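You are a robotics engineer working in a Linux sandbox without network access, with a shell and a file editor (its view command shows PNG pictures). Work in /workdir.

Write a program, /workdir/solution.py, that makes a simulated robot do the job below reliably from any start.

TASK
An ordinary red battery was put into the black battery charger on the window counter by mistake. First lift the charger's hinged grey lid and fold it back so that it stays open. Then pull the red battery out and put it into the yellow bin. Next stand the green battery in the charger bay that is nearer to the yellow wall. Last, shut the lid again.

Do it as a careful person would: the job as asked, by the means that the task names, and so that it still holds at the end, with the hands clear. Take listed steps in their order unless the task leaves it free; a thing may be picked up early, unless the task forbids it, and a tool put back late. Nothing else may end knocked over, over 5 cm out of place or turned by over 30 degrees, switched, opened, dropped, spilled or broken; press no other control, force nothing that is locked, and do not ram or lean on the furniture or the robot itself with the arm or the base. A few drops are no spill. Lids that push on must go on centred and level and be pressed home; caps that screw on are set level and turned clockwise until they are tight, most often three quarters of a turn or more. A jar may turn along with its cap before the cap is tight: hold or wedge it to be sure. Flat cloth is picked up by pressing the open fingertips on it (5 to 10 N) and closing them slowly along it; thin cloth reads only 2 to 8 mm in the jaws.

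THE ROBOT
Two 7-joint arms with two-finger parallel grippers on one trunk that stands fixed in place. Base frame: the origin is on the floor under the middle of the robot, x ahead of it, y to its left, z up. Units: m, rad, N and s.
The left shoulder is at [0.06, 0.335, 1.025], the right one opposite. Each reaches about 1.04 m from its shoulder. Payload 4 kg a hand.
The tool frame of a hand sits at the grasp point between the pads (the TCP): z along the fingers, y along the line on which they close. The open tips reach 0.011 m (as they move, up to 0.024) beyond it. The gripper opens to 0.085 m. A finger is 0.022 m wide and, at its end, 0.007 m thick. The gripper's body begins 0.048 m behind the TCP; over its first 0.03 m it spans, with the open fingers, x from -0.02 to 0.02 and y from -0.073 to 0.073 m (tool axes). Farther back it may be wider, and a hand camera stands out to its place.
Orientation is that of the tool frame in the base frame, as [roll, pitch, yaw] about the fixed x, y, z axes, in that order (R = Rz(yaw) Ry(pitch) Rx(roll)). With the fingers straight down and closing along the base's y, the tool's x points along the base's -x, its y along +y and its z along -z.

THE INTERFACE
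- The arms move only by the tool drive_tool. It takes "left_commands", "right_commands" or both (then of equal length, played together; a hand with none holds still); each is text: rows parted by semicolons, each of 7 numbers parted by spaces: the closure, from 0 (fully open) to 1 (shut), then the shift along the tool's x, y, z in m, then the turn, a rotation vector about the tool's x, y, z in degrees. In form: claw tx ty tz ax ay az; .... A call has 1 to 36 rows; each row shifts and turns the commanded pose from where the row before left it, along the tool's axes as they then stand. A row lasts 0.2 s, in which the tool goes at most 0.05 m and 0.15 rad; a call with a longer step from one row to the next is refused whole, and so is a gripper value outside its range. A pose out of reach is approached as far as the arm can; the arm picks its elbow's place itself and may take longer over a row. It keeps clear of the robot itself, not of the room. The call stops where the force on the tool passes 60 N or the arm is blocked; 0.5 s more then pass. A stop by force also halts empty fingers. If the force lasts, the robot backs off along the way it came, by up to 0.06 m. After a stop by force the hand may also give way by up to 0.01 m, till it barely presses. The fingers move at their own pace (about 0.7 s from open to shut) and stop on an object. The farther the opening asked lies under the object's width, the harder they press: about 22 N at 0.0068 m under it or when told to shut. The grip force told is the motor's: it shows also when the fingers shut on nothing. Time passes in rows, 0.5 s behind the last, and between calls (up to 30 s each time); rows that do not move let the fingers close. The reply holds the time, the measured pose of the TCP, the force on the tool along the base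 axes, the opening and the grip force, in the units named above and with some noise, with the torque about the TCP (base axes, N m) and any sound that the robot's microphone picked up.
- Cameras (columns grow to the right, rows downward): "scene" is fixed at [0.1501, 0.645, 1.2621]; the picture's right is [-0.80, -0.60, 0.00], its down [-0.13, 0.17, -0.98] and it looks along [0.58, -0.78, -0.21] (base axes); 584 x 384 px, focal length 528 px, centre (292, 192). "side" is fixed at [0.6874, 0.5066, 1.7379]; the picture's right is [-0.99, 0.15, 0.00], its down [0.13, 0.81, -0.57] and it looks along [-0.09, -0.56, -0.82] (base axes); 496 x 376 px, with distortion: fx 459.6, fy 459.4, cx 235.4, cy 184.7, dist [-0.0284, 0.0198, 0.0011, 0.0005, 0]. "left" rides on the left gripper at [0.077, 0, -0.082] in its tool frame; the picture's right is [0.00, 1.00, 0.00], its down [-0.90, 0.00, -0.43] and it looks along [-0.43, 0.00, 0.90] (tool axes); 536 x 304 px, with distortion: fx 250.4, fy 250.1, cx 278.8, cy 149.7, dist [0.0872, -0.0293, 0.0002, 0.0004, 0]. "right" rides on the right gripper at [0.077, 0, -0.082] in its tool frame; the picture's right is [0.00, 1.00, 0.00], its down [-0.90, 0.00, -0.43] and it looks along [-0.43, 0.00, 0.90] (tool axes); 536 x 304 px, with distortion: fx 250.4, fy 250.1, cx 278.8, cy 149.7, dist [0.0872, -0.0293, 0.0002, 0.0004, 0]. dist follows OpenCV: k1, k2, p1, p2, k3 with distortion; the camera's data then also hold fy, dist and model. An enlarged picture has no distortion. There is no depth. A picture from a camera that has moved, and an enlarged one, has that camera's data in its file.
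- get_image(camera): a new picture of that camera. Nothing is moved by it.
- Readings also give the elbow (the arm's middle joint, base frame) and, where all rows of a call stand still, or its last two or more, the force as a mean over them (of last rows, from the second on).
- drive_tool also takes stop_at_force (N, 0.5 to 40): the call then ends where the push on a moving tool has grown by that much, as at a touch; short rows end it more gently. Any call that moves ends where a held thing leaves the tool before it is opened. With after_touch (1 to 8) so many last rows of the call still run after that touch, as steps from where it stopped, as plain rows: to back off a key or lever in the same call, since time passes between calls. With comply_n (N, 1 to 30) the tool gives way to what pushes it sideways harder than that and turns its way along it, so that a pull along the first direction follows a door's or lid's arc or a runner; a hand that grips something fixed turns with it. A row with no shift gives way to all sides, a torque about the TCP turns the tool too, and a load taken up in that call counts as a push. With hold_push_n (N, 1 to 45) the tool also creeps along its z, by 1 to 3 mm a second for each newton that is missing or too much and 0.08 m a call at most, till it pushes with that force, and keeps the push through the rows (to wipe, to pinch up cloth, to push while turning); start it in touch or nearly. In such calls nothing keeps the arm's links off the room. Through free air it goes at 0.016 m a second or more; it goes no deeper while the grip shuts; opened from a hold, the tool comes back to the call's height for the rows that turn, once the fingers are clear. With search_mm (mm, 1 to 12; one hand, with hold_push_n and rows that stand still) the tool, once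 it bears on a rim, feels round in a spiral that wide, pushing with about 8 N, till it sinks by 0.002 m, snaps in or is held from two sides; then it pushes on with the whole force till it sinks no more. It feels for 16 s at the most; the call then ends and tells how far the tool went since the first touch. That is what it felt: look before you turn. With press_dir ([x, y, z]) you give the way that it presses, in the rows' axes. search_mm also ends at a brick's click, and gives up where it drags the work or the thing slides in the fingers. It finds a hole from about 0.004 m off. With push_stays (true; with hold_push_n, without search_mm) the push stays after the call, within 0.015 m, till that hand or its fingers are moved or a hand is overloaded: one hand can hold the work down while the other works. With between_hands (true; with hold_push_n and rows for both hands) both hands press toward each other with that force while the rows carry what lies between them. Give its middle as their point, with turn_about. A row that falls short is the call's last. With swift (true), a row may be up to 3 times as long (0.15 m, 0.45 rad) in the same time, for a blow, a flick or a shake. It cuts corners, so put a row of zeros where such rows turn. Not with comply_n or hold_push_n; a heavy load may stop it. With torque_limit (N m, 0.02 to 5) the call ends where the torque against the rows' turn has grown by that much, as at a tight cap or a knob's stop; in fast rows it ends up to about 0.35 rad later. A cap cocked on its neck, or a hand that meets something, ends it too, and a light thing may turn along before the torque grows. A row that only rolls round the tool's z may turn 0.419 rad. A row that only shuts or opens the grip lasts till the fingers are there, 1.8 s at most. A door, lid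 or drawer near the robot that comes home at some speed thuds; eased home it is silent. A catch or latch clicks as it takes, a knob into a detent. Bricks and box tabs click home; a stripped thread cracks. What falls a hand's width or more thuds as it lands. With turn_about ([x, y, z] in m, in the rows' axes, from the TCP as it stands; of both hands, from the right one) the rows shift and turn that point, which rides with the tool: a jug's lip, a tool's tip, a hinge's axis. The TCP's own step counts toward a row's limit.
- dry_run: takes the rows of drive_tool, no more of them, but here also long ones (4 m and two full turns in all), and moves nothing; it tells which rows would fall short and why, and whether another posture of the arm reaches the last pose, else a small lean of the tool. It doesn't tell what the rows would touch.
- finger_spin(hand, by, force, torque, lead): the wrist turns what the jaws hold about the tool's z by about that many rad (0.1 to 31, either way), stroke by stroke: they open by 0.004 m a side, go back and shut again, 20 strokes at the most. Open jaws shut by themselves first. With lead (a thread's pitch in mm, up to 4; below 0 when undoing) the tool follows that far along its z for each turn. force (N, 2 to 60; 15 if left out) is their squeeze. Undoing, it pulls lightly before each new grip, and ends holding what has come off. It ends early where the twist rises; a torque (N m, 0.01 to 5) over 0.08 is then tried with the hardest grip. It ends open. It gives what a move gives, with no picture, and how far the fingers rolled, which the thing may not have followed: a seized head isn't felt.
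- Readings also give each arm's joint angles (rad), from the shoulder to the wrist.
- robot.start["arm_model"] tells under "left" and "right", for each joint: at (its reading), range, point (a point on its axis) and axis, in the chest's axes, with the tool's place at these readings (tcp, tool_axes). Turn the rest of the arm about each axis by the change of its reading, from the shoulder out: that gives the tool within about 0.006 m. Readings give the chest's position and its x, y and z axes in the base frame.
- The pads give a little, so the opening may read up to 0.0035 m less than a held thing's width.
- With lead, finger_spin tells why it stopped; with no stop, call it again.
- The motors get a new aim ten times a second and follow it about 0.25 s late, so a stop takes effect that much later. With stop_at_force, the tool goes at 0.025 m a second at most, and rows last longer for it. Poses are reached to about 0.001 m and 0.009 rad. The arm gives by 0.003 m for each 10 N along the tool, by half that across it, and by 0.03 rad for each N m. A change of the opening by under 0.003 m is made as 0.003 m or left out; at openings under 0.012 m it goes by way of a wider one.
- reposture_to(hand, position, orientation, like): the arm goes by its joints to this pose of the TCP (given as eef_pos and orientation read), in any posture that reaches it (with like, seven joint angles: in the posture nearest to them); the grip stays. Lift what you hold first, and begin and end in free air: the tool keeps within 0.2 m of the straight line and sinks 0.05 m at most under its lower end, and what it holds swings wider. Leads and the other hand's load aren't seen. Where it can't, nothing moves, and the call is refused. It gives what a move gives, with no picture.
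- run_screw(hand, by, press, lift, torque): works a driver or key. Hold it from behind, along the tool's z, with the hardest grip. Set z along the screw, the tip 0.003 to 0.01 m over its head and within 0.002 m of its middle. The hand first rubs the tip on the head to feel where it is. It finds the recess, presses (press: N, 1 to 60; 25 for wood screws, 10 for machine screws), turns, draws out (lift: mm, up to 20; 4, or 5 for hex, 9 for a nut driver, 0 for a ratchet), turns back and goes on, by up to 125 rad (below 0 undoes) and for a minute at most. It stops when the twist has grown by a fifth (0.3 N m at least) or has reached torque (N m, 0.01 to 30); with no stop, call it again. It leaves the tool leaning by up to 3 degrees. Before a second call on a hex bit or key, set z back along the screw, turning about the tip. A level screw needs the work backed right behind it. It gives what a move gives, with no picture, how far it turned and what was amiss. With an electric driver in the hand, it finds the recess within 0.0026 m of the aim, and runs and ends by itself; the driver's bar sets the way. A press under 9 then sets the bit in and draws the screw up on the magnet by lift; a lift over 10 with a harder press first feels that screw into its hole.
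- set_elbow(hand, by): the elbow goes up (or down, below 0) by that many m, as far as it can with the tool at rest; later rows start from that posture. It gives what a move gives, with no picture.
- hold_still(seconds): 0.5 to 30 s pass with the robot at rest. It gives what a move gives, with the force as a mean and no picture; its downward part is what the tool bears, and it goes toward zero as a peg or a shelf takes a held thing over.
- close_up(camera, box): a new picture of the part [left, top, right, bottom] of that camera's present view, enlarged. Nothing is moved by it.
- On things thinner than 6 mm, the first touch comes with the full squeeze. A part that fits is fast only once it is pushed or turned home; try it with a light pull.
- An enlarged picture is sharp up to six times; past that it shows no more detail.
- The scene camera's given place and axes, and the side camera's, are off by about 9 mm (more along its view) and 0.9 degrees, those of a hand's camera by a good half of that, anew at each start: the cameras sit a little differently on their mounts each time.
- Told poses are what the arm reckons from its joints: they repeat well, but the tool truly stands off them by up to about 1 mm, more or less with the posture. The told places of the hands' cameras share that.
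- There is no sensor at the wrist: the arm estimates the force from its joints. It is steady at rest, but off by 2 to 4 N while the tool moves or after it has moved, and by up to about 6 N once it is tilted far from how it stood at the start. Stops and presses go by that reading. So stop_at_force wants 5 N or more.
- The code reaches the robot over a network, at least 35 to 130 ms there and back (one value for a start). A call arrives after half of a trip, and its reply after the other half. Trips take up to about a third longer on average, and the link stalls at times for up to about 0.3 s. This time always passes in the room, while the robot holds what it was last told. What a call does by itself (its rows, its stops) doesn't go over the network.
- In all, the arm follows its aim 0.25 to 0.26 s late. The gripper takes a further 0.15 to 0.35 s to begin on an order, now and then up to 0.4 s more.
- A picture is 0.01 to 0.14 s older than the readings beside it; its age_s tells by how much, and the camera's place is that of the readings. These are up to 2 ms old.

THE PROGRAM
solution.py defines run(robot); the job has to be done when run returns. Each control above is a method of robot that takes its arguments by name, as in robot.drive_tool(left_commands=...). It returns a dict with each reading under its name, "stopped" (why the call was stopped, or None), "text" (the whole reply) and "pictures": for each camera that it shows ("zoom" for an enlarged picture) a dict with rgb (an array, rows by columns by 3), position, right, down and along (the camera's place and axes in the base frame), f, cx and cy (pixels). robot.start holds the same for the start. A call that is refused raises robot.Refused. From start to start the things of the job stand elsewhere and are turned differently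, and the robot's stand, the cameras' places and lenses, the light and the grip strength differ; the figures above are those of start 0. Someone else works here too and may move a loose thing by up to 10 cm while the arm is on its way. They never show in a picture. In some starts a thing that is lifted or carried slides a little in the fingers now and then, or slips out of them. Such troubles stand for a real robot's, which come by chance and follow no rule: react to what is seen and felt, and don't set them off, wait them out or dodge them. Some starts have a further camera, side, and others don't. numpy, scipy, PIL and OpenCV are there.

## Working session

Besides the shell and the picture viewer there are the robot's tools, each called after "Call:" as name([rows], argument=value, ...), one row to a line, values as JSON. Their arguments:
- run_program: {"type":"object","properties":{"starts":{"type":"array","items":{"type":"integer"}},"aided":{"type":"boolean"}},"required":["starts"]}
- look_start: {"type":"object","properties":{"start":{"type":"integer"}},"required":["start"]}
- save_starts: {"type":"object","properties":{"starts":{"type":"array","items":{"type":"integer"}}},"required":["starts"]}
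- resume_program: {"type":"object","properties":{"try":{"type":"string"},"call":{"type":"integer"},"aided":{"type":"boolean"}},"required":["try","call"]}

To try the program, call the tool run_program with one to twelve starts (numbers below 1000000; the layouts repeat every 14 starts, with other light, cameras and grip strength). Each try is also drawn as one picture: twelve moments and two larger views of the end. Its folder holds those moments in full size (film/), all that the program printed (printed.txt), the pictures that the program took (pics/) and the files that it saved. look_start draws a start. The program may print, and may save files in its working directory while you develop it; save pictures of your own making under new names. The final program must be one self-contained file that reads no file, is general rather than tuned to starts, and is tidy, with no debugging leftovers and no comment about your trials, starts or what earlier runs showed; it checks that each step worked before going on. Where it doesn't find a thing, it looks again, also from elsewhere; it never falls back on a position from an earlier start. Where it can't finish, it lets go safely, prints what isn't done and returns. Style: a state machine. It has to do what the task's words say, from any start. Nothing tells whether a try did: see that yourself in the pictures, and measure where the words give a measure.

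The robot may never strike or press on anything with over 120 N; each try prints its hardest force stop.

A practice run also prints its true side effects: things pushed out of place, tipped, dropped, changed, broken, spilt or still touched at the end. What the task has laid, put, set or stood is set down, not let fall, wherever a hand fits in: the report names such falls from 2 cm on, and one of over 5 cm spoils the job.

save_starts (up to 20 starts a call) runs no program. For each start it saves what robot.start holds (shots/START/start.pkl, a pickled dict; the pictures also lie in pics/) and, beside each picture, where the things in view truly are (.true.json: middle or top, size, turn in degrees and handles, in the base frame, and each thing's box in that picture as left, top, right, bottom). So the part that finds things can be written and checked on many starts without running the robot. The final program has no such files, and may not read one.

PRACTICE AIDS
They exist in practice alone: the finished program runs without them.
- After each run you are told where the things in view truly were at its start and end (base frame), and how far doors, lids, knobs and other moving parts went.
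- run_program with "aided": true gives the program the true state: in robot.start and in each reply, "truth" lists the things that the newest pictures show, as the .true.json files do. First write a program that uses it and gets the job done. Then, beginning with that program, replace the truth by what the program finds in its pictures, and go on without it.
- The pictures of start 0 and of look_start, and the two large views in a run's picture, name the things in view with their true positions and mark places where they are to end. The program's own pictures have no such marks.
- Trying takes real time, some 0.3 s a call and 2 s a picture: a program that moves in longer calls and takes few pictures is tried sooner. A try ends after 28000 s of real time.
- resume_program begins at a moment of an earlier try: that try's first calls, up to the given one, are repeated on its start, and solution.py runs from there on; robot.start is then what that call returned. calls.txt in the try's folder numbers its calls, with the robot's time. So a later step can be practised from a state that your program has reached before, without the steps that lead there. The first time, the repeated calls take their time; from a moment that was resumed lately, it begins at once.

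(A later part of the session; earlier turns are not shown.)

```bash
cd /workdir && cat src/a_head.py src/b_view.py src/c_models.py
```

```text
"""Swap the red battery in the charger for the green one.

The left hand does the work and finds everything with its own camera; the right hand
only lends its camera for a look from the side.  Job, at the end, is the state machine.
"""
import functools
import itertools
from collections import Counter, namedtuple
from enum import Enum

import cv2
import numpy as np
from scipy.spatial import cKDTree
from scipy.spatial.transform import Rotation

X, Y, Z = np.eye(3)


class Trouble(Exception):
    """A step did not go as it should."""


def check(condition, complaint):
    if not condition:
        raise Trouble(complaint)


# ---------------------------------------------------------------- geometry

def unit(v):
    return v / np.linalg.norm(v)


def turn(axis, degrees):
    return Rotation.from_rotvec(np.radians(degrees) * np.asarray(axis, float)).as_matrix()


def angle_between(a, b):
    return float(np.degrees(np.arccos(np.clip(unit(a) @ unit(b), -1, 1))))


def heading_of(v):
    return float(np.degrees(np.arctan2(v[1], v[0])))


def distance(a, b):
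    return float(np.linalg.norm(a - b))


def wrap(degrees):
    return (degrees + 180) % 360 - 180


def aim(tilt, heading=0.0):
    """Tool axes with the fingers tilted from straight down toward a heading, camera on top."""
    return turn(Z, heading) @ turn(Y, -tilt) @ np.diag([1.0, -1.0, -1.0])


def square_to(axis):
    """Two unit vectors that make a right-handed frame with the axis."""
    first = unit(np.cross(X if abs(axis[0]) < 0.8 else Y, axis))
    return first, np.cross(axis, first)


class Pose(namedtuple("Pose", "place axes")):
    def world(self, points):
        return points @ self.axes.T + self.place

    def local(self, points):
        return (points - self.place) @ self.axes

    def shifted(self, by):
        return Pose(self.place + by, self.axes)


def grid(*ranges):
    return np.stack(np.meshgrid(*ranges, indexing="ij"), -1).reshape(-1, len(ranges))


ROUND = np.array([unit(np.array(v, float)) for v in itertools.product((0, 0.5, 1), repeat=3) if max(v) == 1])


def box(xs, ys, zs, radius=0.0):
    """The corners of a box, rounded with the given radius."""
    corners = np.array(list(itertools.product(sorted(xs), sorted(ys), sorted(zs))), float)
    if not radius:
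        return corners
    signs = np.array(list(itertools.product((-1, 1), repeat=3)))
    return (corners[:, None] + radius * signs[:, None] * (ROUND - 1)).reshape(-1, 3)


def rings(centre, axis, levels, count=32):
    """Circles round an axis; levels holds (place along the axis, radius) pairs."""
    u, v = square_to(axis)
    phase = np.arange(count)[:, None] * 2 * np.pi / count
    circle = np.cos(phase) * u + np.sin(phase) * v
    return np.vstack([centre + along * axis + radius * circle for along, radius in levels])


# ---------------------------------------------------------------- pictures and outline fitting

class View:
    """An undistorted picture with its pinhole camera; free marks the pixels that show the room."""

    def __init__(self, picture, mount=np.zeros(6)):
        self.f, self.centre = picture["f"], np.array([picture["cx"], picture["cy"]])
        rgb = np.ascontiguousarray(picture["rgb"], dtype=np.uint8)
        self.free = np.ones(rgb.shape[:2], np.uint8)
        if picture.get("dist") is not None:
            cx, cy = self.centre
            lens = np.array([[self.f, 0, cx], [0, picture.get("fy", self.f), cy], [0, 0, 1]])
            plain = np.array([[self.f, 0, cx], [0, self.f, cy], [0, 0, 1]])
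            maps = cv2.initUndistortRectifyMap(lens, np.array(picture["dist"], float), None, plain,
                                               rgb.shape[1::-1], cv2.CV_32FC1)
            rgb = cv2.remap(rgb, *maps, cv2.INTER_LINEAR, borderMode=cv2.BORDER_REPLICATE)
            self.free = cv2.remap(self.free, *maps, cv2.INTER_NEAREST)
        self.rgb = cv2.GaussianBlur(rgb.astype(np.float32), (0, 0), 0.7)
        told = Rotation.from_matrix(np.array([picture[k] for k in ("right", "down", "along")]).T).as_matrix()
        self.told = np.array(picture["position"], float), told
        self.origin = self.told[0] + told @ mount[:3]
        self.axes = told @ Rotation.from_rotvec(mount[3:]).as_matrix()

    def depth(self, points):
        return (points - self.origin) @ self.axes[:, 2]

    def project(self, points):
        local = (points - self.origin) @ self.axes
        return self.centre + self.f * local[..., :2] / np.maximum(local[..., 2:], 0.005)

    def rays(self, pixels):
        plane = (np.asarray(pixels, float) - self.centre) / self.f
        return np.concatenate([plane, np.ones_like(plane[..., :1])], -1) @ self.axes.T

    def on_level(self, pixels, height):
        rays = self.rays(pixels)
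        return self.origin + rays * (height - self.origin[2]) / np.minimum(rays[..., 2:], -1e-3)

    def cover(self, parts, grow=0):
        """The pixels that convex parts cover."""
        mask = np.zeros_like(self.free)
        for part in parts:
            pixels = np.clip(self.project(part), -2e4, 2e4)
            cv2.fillConvexPoly(mask, cv2.convexHull(np.round(pixels * 8).astype(np.int32)), 1, shift=3)
        return spread(mask, grow)

    def hide(self, parts, grow=2):
        self.free = self.free & (1 - self.cover(parts, grow))


def spread(mask, pixels):
    """Grow a mask, or shrink it for a negative number of pixels."""
    if not int(pixels):
        return mask
    kernel = cv2.getStructuringElement(cv2.MORPH_ELLIPSE, (2 * abs(int(pixels)) + 1,) * 2)
    return (cv2.dilate if pixels > 0 else cv2.erode)(mask, kernel)


def sample(image, pixels, how=cv2.INTER_LINEAR):
    """Values of an image at rows by columns of pixels; zero outside it."""
    pixels = np.ascontiguousarray(pixels, dtype=np.float32)
    return np.concatenate([cv2.remap(image, pixels[row:row + 30000], None, how)
                           for row in range(0, len(pixels), 30000)])


# A convex piece of a model.  step tells how the picture changes on leaving its outline:
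# 1 brighter, -1 darker, 0 anyhow.  hidden_by lists the other pieces that blot the outline out.
# With facing, the outline shows only from that side.
Piece = namedtuple("Piece", "points step hidden_by facing", defaults=(0, (), None))
Fit = namedtuple("Fit", "values support count")


def outline(view, pieces, spacing=5.0):
    """Marks along the visible outlines: the two corners of each, its share between them, normal, step."""
    pixels = [view.project(piece.points) for piece in pieces]
    first = np.cumsum([0] + [len(p) for p in pixels])
    marks = []
    for piece, corners, offset in zip(pieces, pixels, first):
        if piece.facing is not None and piece.facing @ (view.origin - pieces[0].points.mean(0)) < 0:
            continue
        hull = cv2.convexHull(corners.astype(np.float32), returnPoints=False).ravel()
        after = np.roll(hull, -1)
        sides = corners[after] - corners[hull]
        lengths = np.maximum(np.linalg.norm(sides, axis=1), 1e-6)
        ends = np.cumsum(lengths)
        places = np.arange(spacing / 2, min(ends[-1], 2e4), spacing)
        if not len(places):
            continue
        side = np.searchsorted(ends, places)
        share = 1 - (ends[side] - places) / lengths[side]
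        spots = corners[hull[side]] + share[:, None] * sides[side]
        normals = sides[side][:, ::-1] * [1, -1] / lengths[side, None]
        normals *= np.sign(((spots - corners.mean(0)) * normals).sum(1))[:, None]
        free = view.free & (1 - view.cover([pieces[k].points for k in piece.hidden_by]))
        probes = spots[:, None] + normals[:, None] * np.array([2.0, 4.0])[:, None]
        seen = sample(free, probes, cv2.INTER_NEAREST).all(1)
        seen &= sample(view.free, (spots - 3 * normals)[:, None], cv2.INTER_NEAREST)[:, 0] > 0
        marks.append(np.column_stack([hull[side] + offset, after[side] + offset, share, normals,
                                      np.full(len(side), piece.step)])[seen])
    return np.vstack(marks) if marks else np.zeros((0, 6))


def mark_pixels(view, pieces, marks):
    pixels = view.project(np.vstack([piece.points for piece in pieces]))
    share = marks[:, 2:3]
    return pixels[marks[:, 0].astype(int)] * (1 - share) + pixels[marks[:, 1].astype(int)] * share


def find_edges(view, spots, normals, steps, reach):
    """How far along each normal the nearest clear edge lies, and its strength."""
    offsets = np.arange(-np.ceil(reach) - 2, np.ceil(reach) + 3)
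    line = spots[:, None] + normals[:, None] * offsets[:, None]
    along = normals[:, None, ::-1] * [1, -1]
    profile = sum(sample(view.rgb, line + k * along) for k in (-1.5, 0, 1.5)) / 3
    change = (profile[:, 2:] - profile[:, :-2]) / (2 * np.sqrt(profile.mean((1, 2), keepdims=True) + 8))
    strength = np.where(steps[:, None] == 0, np.sqrt((change ** 2).mean(2)),
                        np.maximum(change.mean(2) * steps[:, None], 0))
    free = sample(view.free, line, cv2.INTER_NEAREST) > 0
    peak = strength[:, 1:-1]
    usable = (peak >= strength[:, :-2]) & (peak >= strength[:, 2:]) & free[:, :-4] & free[:, 4:]
    score = usable * peak * np.exp(-(offsets[2:-2] / reach) ** 2)
    rows, best = np.arange(len(spots)), score.argmax(1)
    before, top, behind = (strength[rows, best + k] for k in range(3))
    fine = np.clip(0.5 * (before - behind) / np.minimum(before - 2 * top + behind, -1e-6), -0.5, 0.5)
    return offsets[best + 2] + fine, top * usable[rows, best]


def fit_outline(views, model, guess, doubt, reaches, start=None):
    """Move a model's values till its outlines lie on the pictures' edges.

    model(values) gives the pieces; doubt is how far each value may be from the guess;
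    reaches are the search distances in metres, round by round.  The support is the share
    of the outline that ends up on an edge.
    """
    guess, doubt = np.array(guess, float), np.array(doubt, float)
    values = guess if start is None else np.array(start, float)
    support, count = 0.0, 0
    for reach in reaches:
        pieces, found = model(values), []
        for view in views:
            marks = outline(view, pieces)
            if len(marks):
                scale = view.f / max(view.depth(pieces[0].points).mean(), 0.03)
                spots, normals = mark_pixels(view, pieces, marks), marks[:, 3:5]
                shift, strength = find_edges(view, spots, normals, marks[:, 5], max(reach * scale, 2.0))
                found.append((view, marks, spots + shift[:, None] * normals, strength,
                              max(reach * scale / 4, 0.5), max(0.0005 * scale, 1.5)))
        if not found:
            return Fit(values, 0.0, 0)
        strength = np.concatenate([item[3] for item in found])
        slack, near = (np.concatenate([np.full(len(item[3]), item[k]) for item in found]) for k in (4, 5))
        weight = np.clip((strength - 0.1) / 0.6, 0, 1)

        def misses(trial):
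            moved = model(trial)
            return np.concatenate([((mark_pixels(view, moved, marks) - edge) * marks[:, 3:5]).sum(1)
                                   for view, marks, edge, *_ in found])

        miss = misses(values)
        slope = np.array([(misses(values + 0.01 * step) - miss) / 0.01 for step in np.diag(doubt)]).T
        move = np.zeros(len(values))
        for _ in range(8):
            trust = 0.1 * weight / (slack ** 2 + (miss + slope @ move) ** 2)
            move = -np.linalg.solve(slope.T * trust @ slope + np.eye(len(values)),
                                    slope.T * trust @ miss + (values - guess) / doubt)
        values = values + move * doubt
        support = float(np.mean((np.abs(misses(values)) < near) & (strength > 0.25)))
        count = len(strength)
    return Fit(values, support, count)




# ---------------------------------------------------------------- the hand's own shape (tool frame)

FULL_OPENING = 0.085
PAD_SIDE, PAD_LENGTH = 0.011, 0.0375


def tip_reach(opening):
    """How far the fingertips stand out beyond the TCP; they swing on links."""
    return np.sqrt(0.057 ** 2 - (opening / 2 - 0.0055) ** 2) - 0.0327


def finger_parts(opening):
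    tip, inner = tip_reach(opening), opening / 2
    parts = []
    for side in (-1, 1):
        def block(half, ys, zs):
            return box((-half, half), side * np.array(ys), zs)
        parts += [
            block(PAD_SIDE, (inner, inner + 0.007), (tip - PAD_LENGTH, tip)),
            np.vstack([block(0.0075, (inner + 0.006, inner + 0.013), (tip - 0.01, tip - 0.007)),
                       block(0.0075, (inner + 0.006, inner + 0.017), (tip - 0.045, tip - 0.014))]),
            np.vstack([block(0.0135, (inner + 0.001, inner + 0.014), (tip - 0.053, tip - 0.039)),
                       block(0.0135, (inner + 0.025, inner + 0.044), (tip - 0.068, tip - 0.054))]),
            np.vstack([block(0.0195, (inner + 0.001, inner + 0.014), (tip - 0.053, tip - 0.041)),
                       block(0.0195, (0.006, 0.02), (-0.085, -0.073))]),
            np.vstack([block(0.0135, (inner + 0.028, inner + 0.044), (tip - 0.068, tip - 0.054)),
                       block(0.0135, (0.03, 0.066), (-0.09, -0.075))])]
    return parts


BODY_PARTS = [box((-0.02, 0.02), (-0.04, 0.04), (-0.08, -0.048)),
              box((-0.055, -0.03), (-0.022, 0.022), (-0.117, -0.08)),
              box((0.03, 0.094), (-0.015, 0.015), (-0.115, -0.08)),
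              box((0.0, 0.08), (-0.05, 0.05), (-0.158, -0.137))]
WRIST_RINGS = rings(np.zeros(3), Z, [(z, 0.038 if z > -0.13 else 0.047) for z in np.arange(-0.08, -0.36, -0.008)])


@functools.lru_cache(maxsize=None)
def hand_points(opening):
    """Points all over the hand and the wrist."""
    shares = np.linspace(0, 1, 15)[:, None, None, None]
    points = np.vstack([(part[:, None] * shares + part * (1 - shares)).reshape(-1, 3)
                        for part in finger_parts(opening) + BODY_PARTS])
    pads = np.vstack([part for part in finger_parts(opening)[::5]])
    return np.vstack([pads, points[np.unique(np.round(points / 0.007), axis=0, return_index=True)[1]], WRIST_RINGS])


def finger_back(opening, side):
    """The dark plate that carries a pad."""
    tip, inner = tip_reach(opening), opening / 2
    return np.vstack([box((-0.0073, 0.0073), side * (inner + np.array([0.007, out])), (tip - 0.05, tip - short))
                      for out, short in ((0.009, 0.005), (0.0135, 0.014))])


def pad_faces(opening):
    """The light side faces of the two pads."""
    tip = tip_reach(opening)
    return [box((0.0116, 0.0116), side * (opening / 2 + np.array([0.00106, 0.00605])), (tip - 0.0371, tip - 0.0034))
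            for side in (-1, 1)]


# ---------------------------------------------------------------- the things of the job

COUNTER_HEIGHT = 0.88     # as built; the survey corrects it if the charger clearly stands higher or lower

# The charger's frame lies on the counter under its middle, x toward its back; the lid's lies on the hinge.
BASE = box((-0.0581, 0.0592), (-0.069, 0.069), (0.004, 0.0348), 0.0045)
BACK = box((0.0444, 0.0605), (-0.0698, 0.0698), (0.033, 0.089), 0.0043)
PLATE = box((-0.0955, 0.0003), (-0.0696, 0.0696), (-0.0072, 0.0006), 0.0038)
TAB = box((-0.1135, -0.092), (-0.0252, 0.0252), (-0.007, 0.0004), 0.0036)
HINGE = np.array([0.055, 0.0, 0.097])
BAY, BAY_DEPTH = np.array([-0.01, 0.03, 0.035]), 0.022
LID_OPEN = 100.0

BIN_HALF, BIN_HEIGHT, BIN_FLOOR = np.array([0.069, 0.099]), 0.09, 0.004

RADIUS, LENGTH = 0.013, 0.05
SLEEVE = (-0.0212, 0.0104)  # the coloured stretch, from the battery's middle toward its top


class Charger(namedtuple("Charger", "place yaw lid")):
    @property
    def pose(self):
        return Pose(self.place, turn(Z, self.yaw))

    @property
    def is_open(self):
        return self.lid > LID_OPEN - 12

    @property
    def is_shut(self):
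        return self.lid < 4

    def lid_pose(self, angle):
        return Pose(self.pose.world(HINGE), self.pose.axes @ turn(Y, angle))

    def bay(self, side):
        """The middle of a bay's floor; side is 1 for the left bay and -1 for the right."""
        return self.pose.world(BAY * [1, side, 1])

    def pieces(self):
        lid = self.lid_pose(self.lid)
        return [Piece(self.pose.world(BASE), 1, (1, 2, 3)), Piece(self.pose.world(BACK), 1, (0, 2, 3)),
                Piece(lid.world(PLATE), 0, (3,) if self.lid < 20 else (0, 1, 3)), Piece(lid.world(TAB), 0, (2,))]

    def points(self):
        return np.vstack([piece.points for piece in self.pieces()])

    def seat(self, side):
        """A battery as it stands in a bay."""
        return Battery(self.bay(side) + LENGTH / 2 * Z, Z)

    def bay_of(self, battery):
        """The side of the bay that a battery stands in, else None."""
        return next((side for side in (-1, 1) if battery and battery.axis[2] > 0.9
                     and distance(battery.centre, self.seat(side).centre) < 0.008), None)

    def solids(self, bay_height):
        """Its parts, with a block of the given height for each bay."""
        block = box((-0.019, 0.019), (-0.019, 0.019), (0, bay_height))
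        return [piece.points for piece in self.pieces()] + [self.pose.world(BAY * [1, side, 1] + block) for side in (-1, 1)]


class Bin(namedtuple("Bin", "place yaw")):
    @property
    def pose(self):
        return Pose(self.place, turn(Z, self.yaw))

    def points(self):
        return self.pose.world(box(*(BIN_HALF[:, None] * [-1, 1]), (0, BIN_HEIGHT)))

    def walls(self):
        (x, y), heights = BIN_HALF, (0, BIN_HEIGHT)
        return [self.pose.world(side * box(xs, ys, heights) * [1, 1, side]) for side in (-1, 1)
                for xs, ys in (((x - 0.002, x), (-y, y)), ((-x, x), (y - 0.002, y)))]

    def holds(self, point):
        local = self.pose.local(point)
        return bool((np.abs(local[:2]) < BIN_HALF).all() and local[2] < BIN_HEIGHT - RADIUS)


class Battery(namedtuple("Battery", "centre axis")):
    """The axis runs from the foot to the top."""

    @property
    def foot(self):
        return self.centre - self.axis * LENGTH / 2

    def section(self, *levels):
        return rings(self.centre, self.axis, levels)

    def points(self):
        return self.section((-LENGTH / 2, RADIUS), (0, RADIUS), (LENGTH / 2, RADIUS))

    def pieces(self):
        """The outlines of the whole, of the sleeve and of the end, as seen from above and from below."""
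        top, foot = [(0.0208, 0.0132), (0.0229, 0.0124)], [(-0.0248, 0.0126), (-0.023, 0.0132)]
        low, high = ([(along, 0.0132)] for along in SLEEVE)
        return ([Piece(self.section(*levels), facing=self.axis) for levels in (top + low, top + high, top[1:])]
                + [Piece(self.section(*levels), facing=-self.axis) for levels in (foot + top, foot + high, foot + low)])

    def into(self, pose):
        return Battery(pose.local(self.centre), self.axis @ pose.axes)

    def out_of(self, pose):
        return Battery(pose.world(self.centre), pose.axes @ self.axis)
```

```bash
cd /workdir && cat src/d_find.py
```

```text
# ---------------------------------------------------------------- finding things

def ramp(values, low, high):
    return np.clip((values - low) / (high - low), 0, 1).astype(np.float32)


def shades(view):
    """Hue in degrees, saturation and brightness, against the white of the counter."""
    pixels = view.rgb[view.free > 0]
    grey = pixels[np.ptp(pixels, axis=1) < 0.3 * pixels.max(1)]
    grey = grey if len(grey) > 0.1 * len(pixels) else pixels
    bright = grey[grey.mean(1) >= np.percentile(grey.mean(1), 70)]
    white = np.maximum(np.median(bright, axis=0), 1)
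    white = np.maximum(white, 0.8 * white.max())
    return cv2.split(cv2.cvtColor((view.rgb / white).astype(np.float32), cv2.COLOR_RGB2HSV))


def likeness(view, colour):
    """How much each pixel has the colour, from 0 to 1."""
    hue, saturation, brightness = shades(view)
    if colour == "dark":
        return ramp(brightness, 0.7, 0.45) * ramp(saturation * brightness, 0.2, 0.12)
    middle, width, pale, full = {"yellow": (44, 19, 0.45, 0.6), "green": (100, 38, 0.15, 0.35),
                                 "red": (0, 17, 0.35, 0.55)}[colour]
    return (ramp(np.abs(wrap(hue - middle)), width + 4, width - 4) * ramp(saturation, pale, full)
            * ramp(saturation * brightness, 0.05, 0.1))


def score_places(views, images, places, inside, outside):
    """For each place of a thing, how well points that move with it fall on and off what the images mark."""
    score = np.zeros(len(places))
    for view, image in zip(views, images):
        signed = (2 * image - 1) * view.free
        for points, sign in ((inside, 1), (outside, -1)):
            score += sign * sample(signed, view.project(places[:, None] + points)).mean(1)
    return score


def find_mount(view, tool, opening):
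    """How a hand camera sits off its told place, from the pads in its picture; None if they aren't clear."""
    tip, inner = tip_reach(opening), opening / 2
    along = np.linspace(tip - 0.035, tip - 0.013, 5)
    light = np.vstack([grid([0.0116], inner + np.array([0.0021, 0.005]), along),
                       grid([0.0116], inner + np.linspace(0.0021, 0.005, 5), [tip - 0.036])])
    dark = np.vstack([grid([0.0116], inner + np.array([0.0, 0.0072]), along),
                      grid([0.0116], inner + np.linspace(0.0021, 0.005, 5), [tip - 0.0385])])
    light, dark = (tool.world(np.vstack([points, points * [1, -1, 1]])) for points in (light, dark))
    across = np.arange(-0.012, 0.0121, 0.0006)
    shifts = grid(across, across, np.arange(-0.02, 0.0201, 0.002))
    grey = np.sqrt(np.minimum(view.rgb.mean(2), 160) / 160)
    best = shifts[score_places([view], [grey], -shifts @ view.axes.T, light, dark).argmax()]
    told = Pose(*view.told)

    def model(values):
        true = Pose(told.world(values[:3]), told.axes @ Rotation.from_rotvec(values[3:6]).as_matrix())
        return [Piece(told.world(true.local(tool.world(face)))) for face in pad_faces(opening + values[6])]

    fit = fit_outline([view], model, [0] * 6 + [0.0003], [0.005, 0.005, 0.007] + [0.006] * 3 + [0.0004],
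                      (0.0015, 0.001, 0.0005, 0.0003, 0.0002), start=[*best, 0, 0, 0, 0.0003])
    return fit.values[:6] if fit.support > 0.7 and fit.count > 60 else None


def fit_charger(views, guess, reaches=(0.006, 0.003, 0.0015, 0.0007, 0.0005), height_doubt=0.001):
    def charger(values):
        return Charger(values[:3], *values[3:])

    fit = fit_outline(views, lambda values: charger(values).pieces(), [*guess.place, guess.yaw, guess.lid],
                      [0.01, 0.01, height_doubt, 5, 10], reaches)
    return charger(fit.values), fit.support * (fit.count > 40)


def peaks(places, score, count, apart):
    """The best places that lie apart from each other."""
    score, found = score.copy(), []
    while len(found) < count and np.isfinite(score.max()):
        found.append(places[score.argmax()])
        score[np.linalg.norm(places - found[-1], axis=1) < apart] = -np.inf
    return found


def slide_outline(views, pieces, shifts, gap):
    """For each shift of the pieces, how clearly the brightness steps across their outlines."""
    score, count = np.zeros(len(shifts)), 20
    for view in views:
        marks = outline(view, pieces, 8.0)
        if len(marks):
            corners, share = np.vstack([piece.points for piece in pieces]), marks[:, 2:3]
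            points = corners[marks[:, 0].astype(int)] * (1 - share) + corners[marks[:, 1].astype(int)] * share
            pixels = view.project(shifts[:, None] + points)
            across = marks[:, 3:5] * max(gap * view.f / view.depth(points).mean(), 2.0)
            light = np.log(view.rgb.mean(2) + 20) * view.free
            outer, inner = (sample(light, pixels + sign * across, cv2.INTER_NEAREST) for sign in (1, -1))
            step = np.clip(outer - inner, -1, 1) * (outer * inner > 0)
            score += np.where(marks[:, 5] == 0, np.abs(step), step * marks[:, 5]).sum(1)
            count += len(marks)
    return score / count


def track_charger(views, places, yaws, lids, span, height_doubt=0.001):
    """The charger near one of some places, turns and lid angles, or None."""
    shifts, guesses = grid(*(np.arange(-half, half + 1e-6, 0.004) for half in span), [0.0]), []
    for place, yaw, lid in itertools.product(places, yaws, lids):
        score = slide_outline(views, Charger(place, yaw, lid).pieces(), shifts, 0.003)
        guesses.append((score.max(), Charger(place + shifts[score.argmax()], yaw, lid)))
    guesses.sort(key=lambda guess: -guess[0])
    fits = [fit_charger(views, guess, (0.01, 0.006, 0.004, 0.002, 0.001, 0.0006), height_doubt)
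            for _, guess in guesses[:3]]
    found, support = max(fits, key=lambda fit: fit[1])
    return found if support > 0.6 else None


def find_charger(views, level, area, height_doubt=0.001):
    """The charger within an area (ranges of x and y), or None."""
    places = grid(*(np.arange(low, high, 0.01) for low, high in area), [level])
    base = grid((-0.05, -0.01, 0.04), (-0.055, 0, 0.055), [0.035])
    around = np.vstack([grid([-0.085], (-0.06, -0.02, 0.02, 0.06), [0.0]), grid((-0.05, -0.02), (-0.095, 0.095), [0.02])])
    score = score_places(views, [likeness(view, "dark") for view in views], places, base, around)
    for place in peaks(places, score, 4, 0.1):
        found = track_charger(views, [place], range(-30, 31, 10), np.linspace(0, LID_OPEN, 5), (0.06, 0.024), height_doubt)
        if found:
            return found
    return None


def find_bin(views, level, area):
    """The yellow bin within an area, or None."""
    images = [likeness(view, "yellow") for view in views]
    places = grid(*(np.arange(low, high, 0.01) for low, high in area), [level])
    border = np.array([spot for spot in grid(np.linspace(-1, 1, 4), np.linspace(-1, 1, 5)) if np.abs(spot).max() == 1])
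    inside, outside = (np.column_stack([border * (BIN_HALF + margin), np.full(len(border), BIN_HEIGHT)])
                       for margin in (-0.01, 0.014))
    guesses = []
    for yaw in range(-90, 90, 10):
        score = score_places(views, images, places, inside @ turn(Z, -yaw), outside @ turn(Z, -yaw))
        guesses.append((score.max(), *places[score.argmax(), :2], yaw))

    def box_at(values):
        return Bin(np.array([*values[:2], level]), values[2])

    fits = [fit_outline(views, lambda values: [Piece(box_at(values).points())], guess[1:], [0.02, 0.02, 10],
                        (0.015, 0.008, 0.004, 0.002, 0.001)) for guess in sorted(guesses)[-3:]]
    fit = max(fits, key=lambda fit: fit.support)
    found = box_at(fit.values)
    covered = [view.cover([found.points()]) * view.free for view in views]
    yellow = sum((image * mask).sum() for image, mask in zip(images, covered)) / max(sum(map(np.sum, covered)), 1)
    return found if fit.support > 0.4 and fit.count > 50 and yellow > 0.5 else None


def find_wall_side(views, charger, tub):
    """1 if the yellow wall is to the left of the charger, -1 if to its right, None if it doesn't show."""
    votes = []
    for view in views:
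        wall = (likeness(view, "yellow") > 0.5) & (view.free > view.cover([tub.points()], 6))
        spots = charger.pose.local(view.on_level(np.argwhere(wall)[:, ::-1], charger.place[2]))
        votes += list(np.sign(spots[spots[:, 0] > -0.25, 1]))
    return int(np.sign(sum(votes))) if abs(sum(votes)) > max(2000, len(votes) / 2) else None


def find_back_wall(views, charger):
    """How far ahead the wall behind the charger stands; a line of shadow runs along its foot."""
    xs, ys = charger.place[0] + np.arange(0.06, 0.3, 0.002), np.arange(-0.3, 0.45, 0.01)
    plane = grid(xs, ys, [charger.place[2]]).reshape(len(xs), len(ys), 3)
    light = np.hstack([sample(np.log(view.rgb.mean(2) + 20) * view.free, view.project(plane), cv2.INTER_NEAREST)
                       for view in views])
    line, sides = light[8:-8], np.minimum(light[:-16], light[16:])
    return xs[8 + (np.clip(sides - line, -0.3, 0.3) * (sides * line > 0)).sum(1).argmax()]


def colour_spots(views, colour, level, area, count):
    """Places over the counter at which several pictures agree on the colour, the likeliest first."""
    places = grid(*(np.arange(low, high, 0.006) for low, high in area), level + np.arange(0.015, 0.125, 0.012))
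    pixels = [view.project(places) for view in views]
    images = [cv2.GaussianBlur(likeness(view, colour) * view.free, (0, 0), 0.005 * view.f / 0.45) for view in views]
    votes = np.array([sample(image, there[:, None])[:, 0] for image, there in zip(images, pixels)])
    spots = []
    while len(spots) < count:
        score = votes.sum(0) * (1 - 1.5 * (places[:, 2] - level))
        best = score.argmax()
        if score[best] < 0.35:
            break
        spots.append(places[best])
        for view, vote, there in zip(views, votes, pixels):
            vote[np.linalg.norm(there - there[best], axis=1) < 0.03 * view.f / abs(view.depth(places[best]))] = 0
    return spots


def sleeve_score(views, images, battery, shifts):
    """For each shift, the share of the sleeve's visible area that has the colour, less a toll on that area."""
    normals = rings(np.zeros(3), battery.axis, [(0, 1)] * 4, 12)
    points = rings(battery.centre, battery.axis, [(along, RADIUS) for along in np.linspace(*SLEEVE, 9)[1::2]], 12)
    score = np.zeros(len(shifts))
    for view, image in zip(views, images):
        facing = normals @ unit(view.origin - battery.centre)
        seen = facing > 0.15
        if seen.any():
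            score += sample(image, view.project(shifts[:, None] + points[seen])) @ facing[seen] / 15
    return score / len(views)


def fit_battery(views, guess, reaches=(0.003, 0.002, 0.001, 0.0005), doubt=(0.005, 0.005, 0.005, 5, 5),
                hinge=None, parts=slice(None)):
    """The battery near a guess, and its support.

    The doubts are those of its centre, of its lean about the hinge and of its lean across that.
    """
    hinge = square_to(guess.axis)[0] if hinge is None else hinge

    def battery(values):
        return Battery(values[:3], turn(hinge, values[3]) @ turn(np.cross(guess.axis, hinge), values[4]) @ guess.axis)

    fit = fit_outline(views, lambda values: battery(values).pieces()[parts], [*guess.centre, 0, 0], doubt, reaches)
    return battery(fit.values), fit.support * (fit.count > 15)


def guess_batteries(views, colour, spot, level):
    """Poses that explain the colour round a spot, but for which end is which; the best first.

    A battery on the counter is likelier than one on top of something, and only the former can be placed from one view.
    """
    images = [(likeness(view, colour) - 0.3) * view.free for view in views]
    axes = [Z] + [turn(Z, heading) @ turn(Y, -slope) @ X for slope, headings in
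                  ((0, range(0, 180, 15)), (25, range(0, 360, 30)), (55, range(0, 360, 45))) for heading in headings]
    guesses = []
    for axis, raised in itertools.product(axes, (False, True)[:len(views)]):
        battery = Battery(spot - np.mean(SLEEVE) * axis, axis)
        room_below = battery.points()[:, 2].min() - level
        lowest = battery.centre[2] - room_below
        if not raised:
            battery = Battery(battery.centre - room_below * Z, axis)
        for step, count in ((0.006, 3), (0.002, 2)):
            steps = step * np.arange(-count, count + 1)
            shifts = grid(steps, steps, steps if raised else [0.0])
            score = sleeve_score(views, images, battery, shifts) * (battery.centre[2] + shifts[:, 2] > lowest - 0.001)
            battery = Battery(battery.centre + shifts[score.argmax()], axis)
        guesses.append((score.max() * (0.85 if raised or 0.1 < axis[2] < 0.9 else 1), battery))
    return [battery for _, battery in sorted(guesses, key=lambda guess: -guess[0])]


def at_rest(battery, level):
    """The battery set exactly upright or level, and onto the counter, where it is nearly so."""
    if abs(battery.axis[2]) > 0.985:
        axis, height = Z * np.sign(battery.axis[2]), level + LENGTH / 2
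    elif abs(battery.axis[2]) < 0.13:
        axis, height = unit(battery.axis * [1, 1, 0]), level + RADIUS
    else:
        return battery
    return Battery(np.array([*battery.centre[:2], height]) if battery.centre[2] < height + 0.004 else battery.centre, axis)


def find_battery(views, colour, spot, level):
    """The battery near a spot, from close pictures; None if what is there isn't one."""
    around = spot + box(*[(-0.02, 0.02)] * 3)
    shown = [(likeness(view, colour) * view.cover([around]) * view.free).sum() * (view.depth(spot) / view.f) ** 2
             for view in views]
    views = [view for view, area in zip(views, shown) if area > max(0.3 * max(shown), 5e-5)]
    if not views:
        return None
    doubt = (0.005, 0.005, 0.005, 5, 5) if len(views) > 1 else (0.005, 0.005, 0.0003, 1, 1)
    guesses = guess_batteries(views, colour, spot, level)[:4]
    guesses += [Battery(guess.centre + 2 * np.mean(SLEEVE) * guess.axis, -guess.axis) for guess in guesses]
    fits = [fit_battery(views, guess, (0.004, 0.003, 0.002, 0.001, 0.0006), doubt) for guess in guesses]
    battery, support = max(fits, key=lambda fit: fit[1])
    return at_rest(battery, level) if support > (0.45 if len(views) > 1 else 0.6) else None


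def find_seated(views, colour, charger, side):
    """The battery of this colour if it stands upright on the floor of that bay, else None."""
    seated = charger.seat(side)
    band = seated.section((0.003, RADIUS), (0.007, RADIUS))
    shares = [sample(likeness(view, colour), view.project(band[None])[:, (band - seated.centre)[:, :2]
                     @ unit((view.origin - seated.centre)[:2]) > RADIUS / 3]).mean() for view in views]
    battery, support = fit_battery(views, seated, doubt=(0.002, 0.002, 0.003, 0.5, 0.5), parts=slice(1, 3))
    found = max(shares) > 0.15 and support > 0.5 and distance(battery.centre, seated.centre) < 0.005
    return Battery(np.array([*battery.centre[:2], seated.centre[2]]), Z) if found else None


def refind_battery(view, battery):
    """The battery if one close picture shows it where it was, give or take a little; else None."""
    parts = slice(1, 3) if battery.axis[2] > 0.95 else slice(None)
    found, support = fit_battery([view], battery, doubt=(0.003, 0.003, 0.0005, 0.5, 0.5), parts=parts)
    return found if support > 0.55 and distance(found.centre, battery.centre) < 0.005 else None


def shows_inside(view, colour, tub):
    """Whether a patch of the colour, as large as a good part of a battery, shows through the bin's mouth."""
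    mouth = tub.pose.world(box(*((BIN_HALF - 0.004)[:, None] * [-1, 1]), (BIN_HEIGHT, BIN_HEIGHT)))
    patch = spread(np.uint8(likeness(view, colour) > 0.5) * view.cover([mouth]) * view.free, -1)
    return patch.sum() * (view.depth(tub.place) / view.f) ** 2 > 4e-5


def align_on_finger(view, tool, opening):
    """Correct a view of the other hand by its nearer finger, and hide that; tell whether the finger showed."""
    side, tip = np.sign(tool.local(view.origin)[1]), tip_reach(opening)
    plate, free = tool.world(finger_back(opening, side)), view.free
    view.free = view.cover([tool.world(box((-0.02, 0.02), (0, side * 0.03), (tip - 0.024, tip + 0.015)))])
    shifts = grid(*[np.arange(-0.007, 0.0071, 0.0005)] * 2, [0.0])
    best = shifts[slide_outline([view], [Piece(plate, 1)], shifts @ view.axes.T, 0.0008).argmax()]
    fit = fit_outline([view], lambda shift: [Piece(plate + view.axes @ shift, 1)], [0, 0, 0], [0.004, 0.004, 0.001],
                      (0.001, 0.0007, 0.0005), start=best)
    view.origin, view.free = view.origin - view.axes @ fit.values, free
    view.hide([tool.world(part) for part in finger_parts(opening) if part[0, 1] * side > 0],
              0.0008 * view.f / view.depth(tool.place))
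    return fit.support > 0.35


def find_held(front, side, tool, hold, colour):
    """How a battery really lies in the fingers, or None: its lean from the side, its place from both views."""
    image = (likeness(side, colour) - 0.3) * side.free
    shifts = grid(np.arange(-0.016, 0.0161, 0.001), [0.0], np.arange(-0.016, 0.0161, 0.001)) @ tool.axes.T
    hinge, reaches, guesses = tool.axes[:, 1], (0.002, 0.001, 0.0007, 0.0004), []
    for lean in range(-42, 43, 3):
        battery = Battery(GRIP_POINT + turn(Y, lean) @ (hold.centre - GRIP_POINT), turn(Y, lean) @ hold.axis).out_of(tool)
        score = (sleeve_score([side], [image], battery, shifts)
                 + 0.3 * slide_outline([front], battery.pieces()[2:3], shifts, 0.0008))
        guesses.append((score.max(), Battery(battery.centre + shifts[score.argmax()], battery.axis)))
    guesses.sort(key=lambda guess: -guess[0])
    fits = [fit_battery([front, side], guess, reaches, (0.003, 0.003, 0.003, 5, 0.1), hinge)
            for guess in [hold.out_of(tool)] + [guess for _, guess in guesses[:3]]]
    battery, _ = max(fits, key=lambda fit: fit[1])
    battery, _ = fit_battery([side], battery, reaches, (0.003, 0.003, 0.003, 10, 0.1), hinge)
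    battery, support = fit_battery([front, side], battery, reaches, (0.003, 0.003, 0.003, 0.1, 0.1), hinge)
    return battery.into(tool) if support > 0.45 else None
```

```bash
cd /workdir && cat build.sh rec.py devrun.py; cat t27.py t29.py; cat sm.sh; ls
```

```text
#!/bin/bash
# build.sh            -> clean solution.py ; build.sh dev [extra.py] -> with recorder
cd /workdir
if [ "$1" = dev ]; then cat src/*.py rec.py devrun.py $2 > solution.py; else cat src/*.py > solution.py; fi
python3 -m pyflakes solution.py 2>/dev/null; python3 -c "import solution"


# ---- dev recorder
import pickle as _pk
def log(*a):
    with open('log.txt','a') as f: print(*a,file=f)
np.set_printoptions(precision=4,suppress=True,linewidth=220)
class Rec:
    def __init__(s,robot):
        s.r=robot;s.start=robot.start;s.Refused=robot.Refused;s.n=0;s.T={};s.last=robot.start;s.tag='x';s.extra={};s.upd(robot.start)
    def upd(s,r):
        for t in r.get('truth',[]): s.T[t['name']]=t
    def __getattr__(s,name):
        def call(**kw):
            r=getattr(s.r,name)(**kw);s.upd(r)
            if name in('get_image','close_up'):
                s.n+=1;pc=dict(list(r['pictures'].values())[0]);im=pc.pop('rgb');f=f'k{s.n:03d}_{s.tag}'
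                d={k:v for k,v in s.last.items() if k not in('pictures','truth','arm_model','text')};d.update(pic=pc,all=dict(s.T),camera=kw['camera'],seen=[t['name'] for t in r.get('truth',[])],**s.extra)
                cv2.imwrite(f+'.png',im[:,:,::-1]);_pk.dump(d,open(f+'.pkl','wb'))
            elif name=='dry_run': log('   dry',repr(r['text'][:400]))
            else:
                s.last=r;h='right' if 'right_commands' in kw else 'left'
                extra=[l[:200] for l in r['text'].split('\n') if not l.startswith(('left','right','chest','clock'))]
                R=Rotation.from_euler('xyz',r[h+'_orientation']).as_matrix()
                log(f"{r['clock']} {s.tag} {h[0]} {np.array(r[h+'_eef_pos'])} t{angle_between(R[:,2],-Z):.0f} h{heading_of(R[:,2]):.0f} F{r[h+'_force']} o{r[h+'_opening']} g{r[h+'_gripper_force']} q{np.round(r[h+'_joint angles'],1)} e{np.round(r[h+'_elbow'],2)} {name if name!='drive_tool' else ''}",{k:v for k,v in kw.items() if 'commands' not in k} or '',extra or '')
            return r
        return call

# ---- dev harness: tags, truth comparisons
def _wrap(cls,name,after):
    f=getattr(cls,name)
    def g(self,*a,**k):
        try: r=f(self,*a,**k)
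        except Trouble as e: log('!!',name,e);raise
        try: after(self,r,*a)
        except Exception as e: log('devlog',name,repr(e))
        return r
    setattr(cls,name,g)
_N={'red':'battery','green':'rechargeable battery'}
def _T(j,n): return np.array(j.robot.T[n]['centre'])
def _mm(v): return np.round(np.array(v)*1000,1)
def _ch(j,r,*a):
    if j.robot.T: log('   charger',_mm(j.charger.place-_T(j,'battery charger')+[0,0,.044]),round(j.charger.yaw,1),'lid',round(j.charger.lid,1),j.robot.T['battery charger lid']['now'])
    else: log('   charger',j.charger.place,round(j.charger.yaw,1),'lid',round(j.charger.lid,1))
def _bat(j,r,c): log('   battery',c,r and (r.centre,r.axis.round(2)),(_mm(r.centre-_T(j,_N[c])),j.robot.T[_N[c]]['tilt']) if r and j.robot.T else '')
def _hold(j,r):
    b=j.left.load.out_of(j.left.pose);log('   held: foot-bay',_mm(b.foot-j.charger.bay(j.wall_side)),np.degrees(b.axis[:2]).round(1),'hold',_mm(j.left.load.centre),(_mm(b.centre-_T(j,_N[j.held])),j.robot.T[_N[j.held]]['tilt']) if j.robot.T else '')
_wrap(Job,'watch_charger',_ch);_wrap(Job,'recheck_charger',_ch);_wrap(Job,'look_into_bays',_bat);_wrap(Job,'search',_bat);_wrap(Job,'measure_hold',_hold)
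_wrap(Job,'watch_bin',lambda j,r:log('   bin',j.bin.place,round(j.bin.yaw,1),'moved',_mm(r),_mm(j.bin.place-_T(j,'parts bin'))[:2] if j.robot.T else ''))
_wrap(Job,'survey',lambda j,r:(log('   spots',{k:np.round(v,3).tolist() for k,v in j.spots.items()},'decoys',len(j.decoys),'wall',j.wall_side,'level',j.level),_pk.dump((tuple(j.charger),tuple(j.bin),j.clutter.astype('f4')),open(f'map{j.visits[State.SURVEY]}.pkl','wb'))))
_wrap(Job,'take',lambda j,r,c,b,g:log('   grasp cost',[round(x.cost,2) for x in g[:3]],len(g)))
_wrap(Arm,'drive',lambda a,r,way:log('      err',_mm(a.pose.place-way[-1].place),np.degrees(Rotation.from_matrix(a.pose.axes@way[-1].axes.T).as_rotvec()).round(1)))
def _support(name):
    f=globals()[name]
    def g(*a,**k):
        r=f(*a,**k);_S.append(f'{name[4:7]}{r[1]:.2f}');return r
    globals()[name]=g
_S=[];_support('fit_charger');_support('fit_battery')
_log0=log
def log(*a):
    if _S: _log0('      sup',' '.join(_S));_S.clear()
    _log0(*a)
def _state(name):
    f=getattr(Job,name)
    def g(self):
        self.robot.tag=name.replace('_','');log('==',name)
        try: return f(self)
        except Trouble as e: log('!!',name,e);raise
    setattr(Job,name,g)
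for _s in State:
    if _s is not State.END: _state(_s.name.lower())
def run(robot):
    Job(Rec(robot)).run()
from ds import *
from t15 import Fake,th,G
def job(r,nsurvey=-1):
    fs=files(r,'survey');fs=[fs[i:i+12] for i in range(0,len(fs),12)][nsurvey];m=mount2(r)
    j=Job(Fake);j.views=[vload(f,m) for f in fs];n=len(files(r,'survey'))//12
    c,b,_=pickle.load(open(f'{r}/map{(nsurvey%n)+1}.pkl','rb'));j.charger=Charger(*c);j.bin=Bin(*b);j.wall_side=1;j.back_wall=find_back_wall(j.views,j.charger)
    j.map_clutter(j.charger,j.bin);j.left.reading=dict(Fake.start);j.charger=j.charger._replace(lid=100.);return j
def plot(room,pts,centre,half=.2,sc=6):
    h=room.heights[...,0];im=cv2.applyColorMap(np.uint8(np.clip((h-.88)/.2,0,1)*255),cv2.COLORMAP_TURBO);im[h==0]=255
    im=cv2.resize(im,None,fx=sc,fy=sc,interpolation=cv2.INTER_NEAREST)
    for P,col in pts:
        for x,y in (P[:,:2]-room.CORNER)/room.CELL*sc: cv2.circle(im,(int(y),int(x)),1,col,-1)
    a,b=((centre[:2]-half-room.CORNER)/room.CELL*sc).astype(int),((centre[:2]+half-room.CORNER)/room.CELL*sc).astype(int)
    return im[a[0]:b[0],a[1]:b[1]][::-1,::-1]
def report(j,b,ims=None):
    room=j.room_round(b);t=time.time()
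    g=j.left.grasps(room,b,HIGH_HOLDS);o=j.left.grasps(room,b,OTHER_HOLDS);a=sorted(g+o,key=lambda x:x.cost)
    print(' wall',round(j.back_wall-j.charger.place[0],3),len(g),len(o),[(round(float(x.cost),1),th(x.pose.axes),opening_for(x.hold)) for x in g[:1]+o[:2]],round(time.time()-t,1),end='')
    if ims is not None: ims.append(plot(room,[(b.points(),(0,160,0))]+[(x.pose.world(hand_points(opening_for(x.hold))),(255,0,255)) for x in a[:1]],b.centre,.14))
    if a:
        j.left.reading=dict(Fake.start,left_opening=opening_for(a[0].hold));w=list(j.left.ways(room,a[0].pose.shifted(HOVER)));print(' ways',len(w),end='')
    print()
if __name__=='__main__':
    ims=[]
    report(job('runs/012_start39'),Battery(np.array([.994,.271,.893]),Y),ims)
    report(job('runs/012_start35'),Battery(np.array([.7577,.1601,.893]),np.array([.43,-.9,0])),ims)
    report(job('runs/012_start35',2),Battery(np.array([0.8414, 0.3303, 0.905]),Z),ims)
    tile(ims,3)
from t27 import *
import t15
for r in NEW:
   for tag,ins,n,c in(('survey','standing',G,'green'),('lostred','lyingred','battery','red'),('lostgreen','lyinggreen',G,'green')):
    if not files(r,ins): continue
    j=t15.job(r,tag);T=truth(r,ins);j.back_wall=find_back_wall(j.views,j.charger)
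    b=Battery(np.array(j.T[G]['centre']),Z) if tag=='survey' else find_battery(views(r,ins,mount(r))[1::2],c,np.array(T[n]['centre']),.88)
    print(r[-2:],tag[:5],b.centre.round(2),b.axis.round(1),end='');report(j,b)
#!/bin/bash
for d in "$@"; do echo "#### $d"; grep -E "^(==|!!|   (charger|battery|held|bin|grasp|spots)|devlog)|fall short|stopped|heard" $d/log.txt | sed -E 's/ q\[[^]]*\]//; s/ e\[[^]]*\]//; s/np.float64//g; s/array//g' | cut -c1-${W:-170}; done
ba.py
build.sh
clouds.pkl
cu.py
devlib.py
devrun.py
ds.py
dv.py
e1.py
e2.py
e3.py
ed.py
exp.py
exp2.py
held.pkl
kin.py
lg.sh
m0.pkl
m1.pkl
m2.pkl
mk.py
mont.py
pics
rec.py
runs
shots
sm.sh
solution.py
src
src_bak_010
start0
summ.py
t1.py
t10.py
t11.py
t12.py
t13.py
t14.py
t15.py
t16.py
t2.py
t20.py
t21.py
t22.py
t23.py
t24.py
t25.py
t26.py
t27.py
t28.py
t29.py
t3.py
t30.py
t4.py
t5.py
t6.py
t7.py
t8.py
t9.py
t_ba.py
t_ba2.py
t_pad.py
v
x_settle.py
```

```bash
cd /workdir && cat t30.py; cat t15.py | head -30; cat ds.py
```

```text
from t27 import *
import t15
ims=[]
for r,tag,ins,n,c in(('runs/008_start29','lostred','lyingred','battery','red'),('runs/008_start33','lostgreen','lyinggreen',G,'green')):
    j=t15.job(r,tag);T=truth(r,ins);j.back_wall=find_back_wall(j.views,j.charger)
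    b=find_battery(views(r,ins,mount(r))[1::2],c,np.array(T[n]['centre']),.88);print(b,j.charger,j.bin)
    report(j,b,ims);ims+=[cv2.imread(files(r,ins)[2]),]
tile(ims,2)
from ds import *
class Fake:
    start=pickle.load(open('shots/0/start.pkl','rb'));Refused=Exception
G='rechargeable battery'
def job(r,tag='survey'):
    T=truth(r,tag);j=Job(Fake);j.views=views(r,tag,mount(r))
    j.charger=Charger(np.array(T['battery charger']['centre'])-[0,0,.044],0,T['battery charger lid']['now']);j.bin=Bin(np.array([*T['parts bin']['centre'][:2],.88]),T['parts bin']['yaw']+90);j.wall_side=1
    for v in j.views: v.hide([j.charger.points(),j.bin.points()])
    j.left.reading=dict(Fake.start);j.T=T;j.charger=j.charger._replace(lid=100.);return j
def th(R): return round(angle_between(R[:,2],-Z)),round(heading_of(R[:,2])),round(float(R[2,0]),1)
def show(room,g): return [(round(float(x.cost),2),th(x.pose.axes),round(float(room.gap(x.pose.world(hand_points(opening_for(x.hold))))),3),opening_for(x.hold)) for x in g[:2]]
if __name__=='__main__':
  for r in NEW:
   for tag,ins,n,c in(('survey','standing',G,'green'),('lostred','lyingred','battery','red'),('lostgreen','lyinggreen',G,'green')):
    if not files(r,ins): continue
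    j=job(r,tag);T=truth(r,ins)
    b=Battery(np.array(j.T[G]['centre']),Z) if tag=='survey' else find_battery(views(r,ins,mount(r))[1::2],c,np.array(T[n]['centre']),.88)
    if b is None: print(r[-2:],tag,'not found',T[n]['centre']);continue
    room=j.room_round(b);t=time.time();g=j.left.grasps(room,b,HIGH_HOLDS);o=j.left.grasps(room,b,OTHER_HOLDS)
    print(r[-2:],tag,b.centre.round(3),b.axis.round(1),'H',len(g),show(room,g)[:1],'O',len(o),show(room,o)[:1],round(time.time()-t,1))
from dv import *
import time,os
def use(*letters):
    S={};exec(src(*letters),S);return S
S=use();globals().update(S)
NEW=['runs/007_start24']+[f'runs/008_start{i}' for i in(21,25,28,29,32,33)]
def files(r,tag): return sorted(glob.glob(f'{r}/k*_{tag}.png'))
def P_of(d,h='left'): return Pose(*pose(d,h))
def mount(r,h='left'):
    d,c=kload(files(r,'pads' if h=='left' else 'rpads')[-1]);return find_mount(View(c),P_of(d,h),d[h+'_opening'])
def vload(f,m,h='left'):
    d,c=kload(f);v=View(c,m);v.hide([P_of(d,h).world(q) for q in finger_parts(max(d[h+'_opening'],0))],int(.015*v.f));v.d=d;return v
def views(r,tag,m): return [vload(f,m) for f in files(r,tag)]
def truth(r,tag='survey',n=-1): return {**kload(files(r,'*')[-1])[0]['all'],**kload(files(r,tag)[n])[0]['all']}
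def mount2(r,h='left'):
    fs=[f for f in files(r,'getready') if kload(f)[0]['camera']==h];d,c=kload(fs[-1]);return find_mount(View(c),P_of(d,h),d[h+'_opening'])
def K(r,*ns): return [glob.glob(f'{r}/k{n:03d}_*.png')[0] for n in ns]
```

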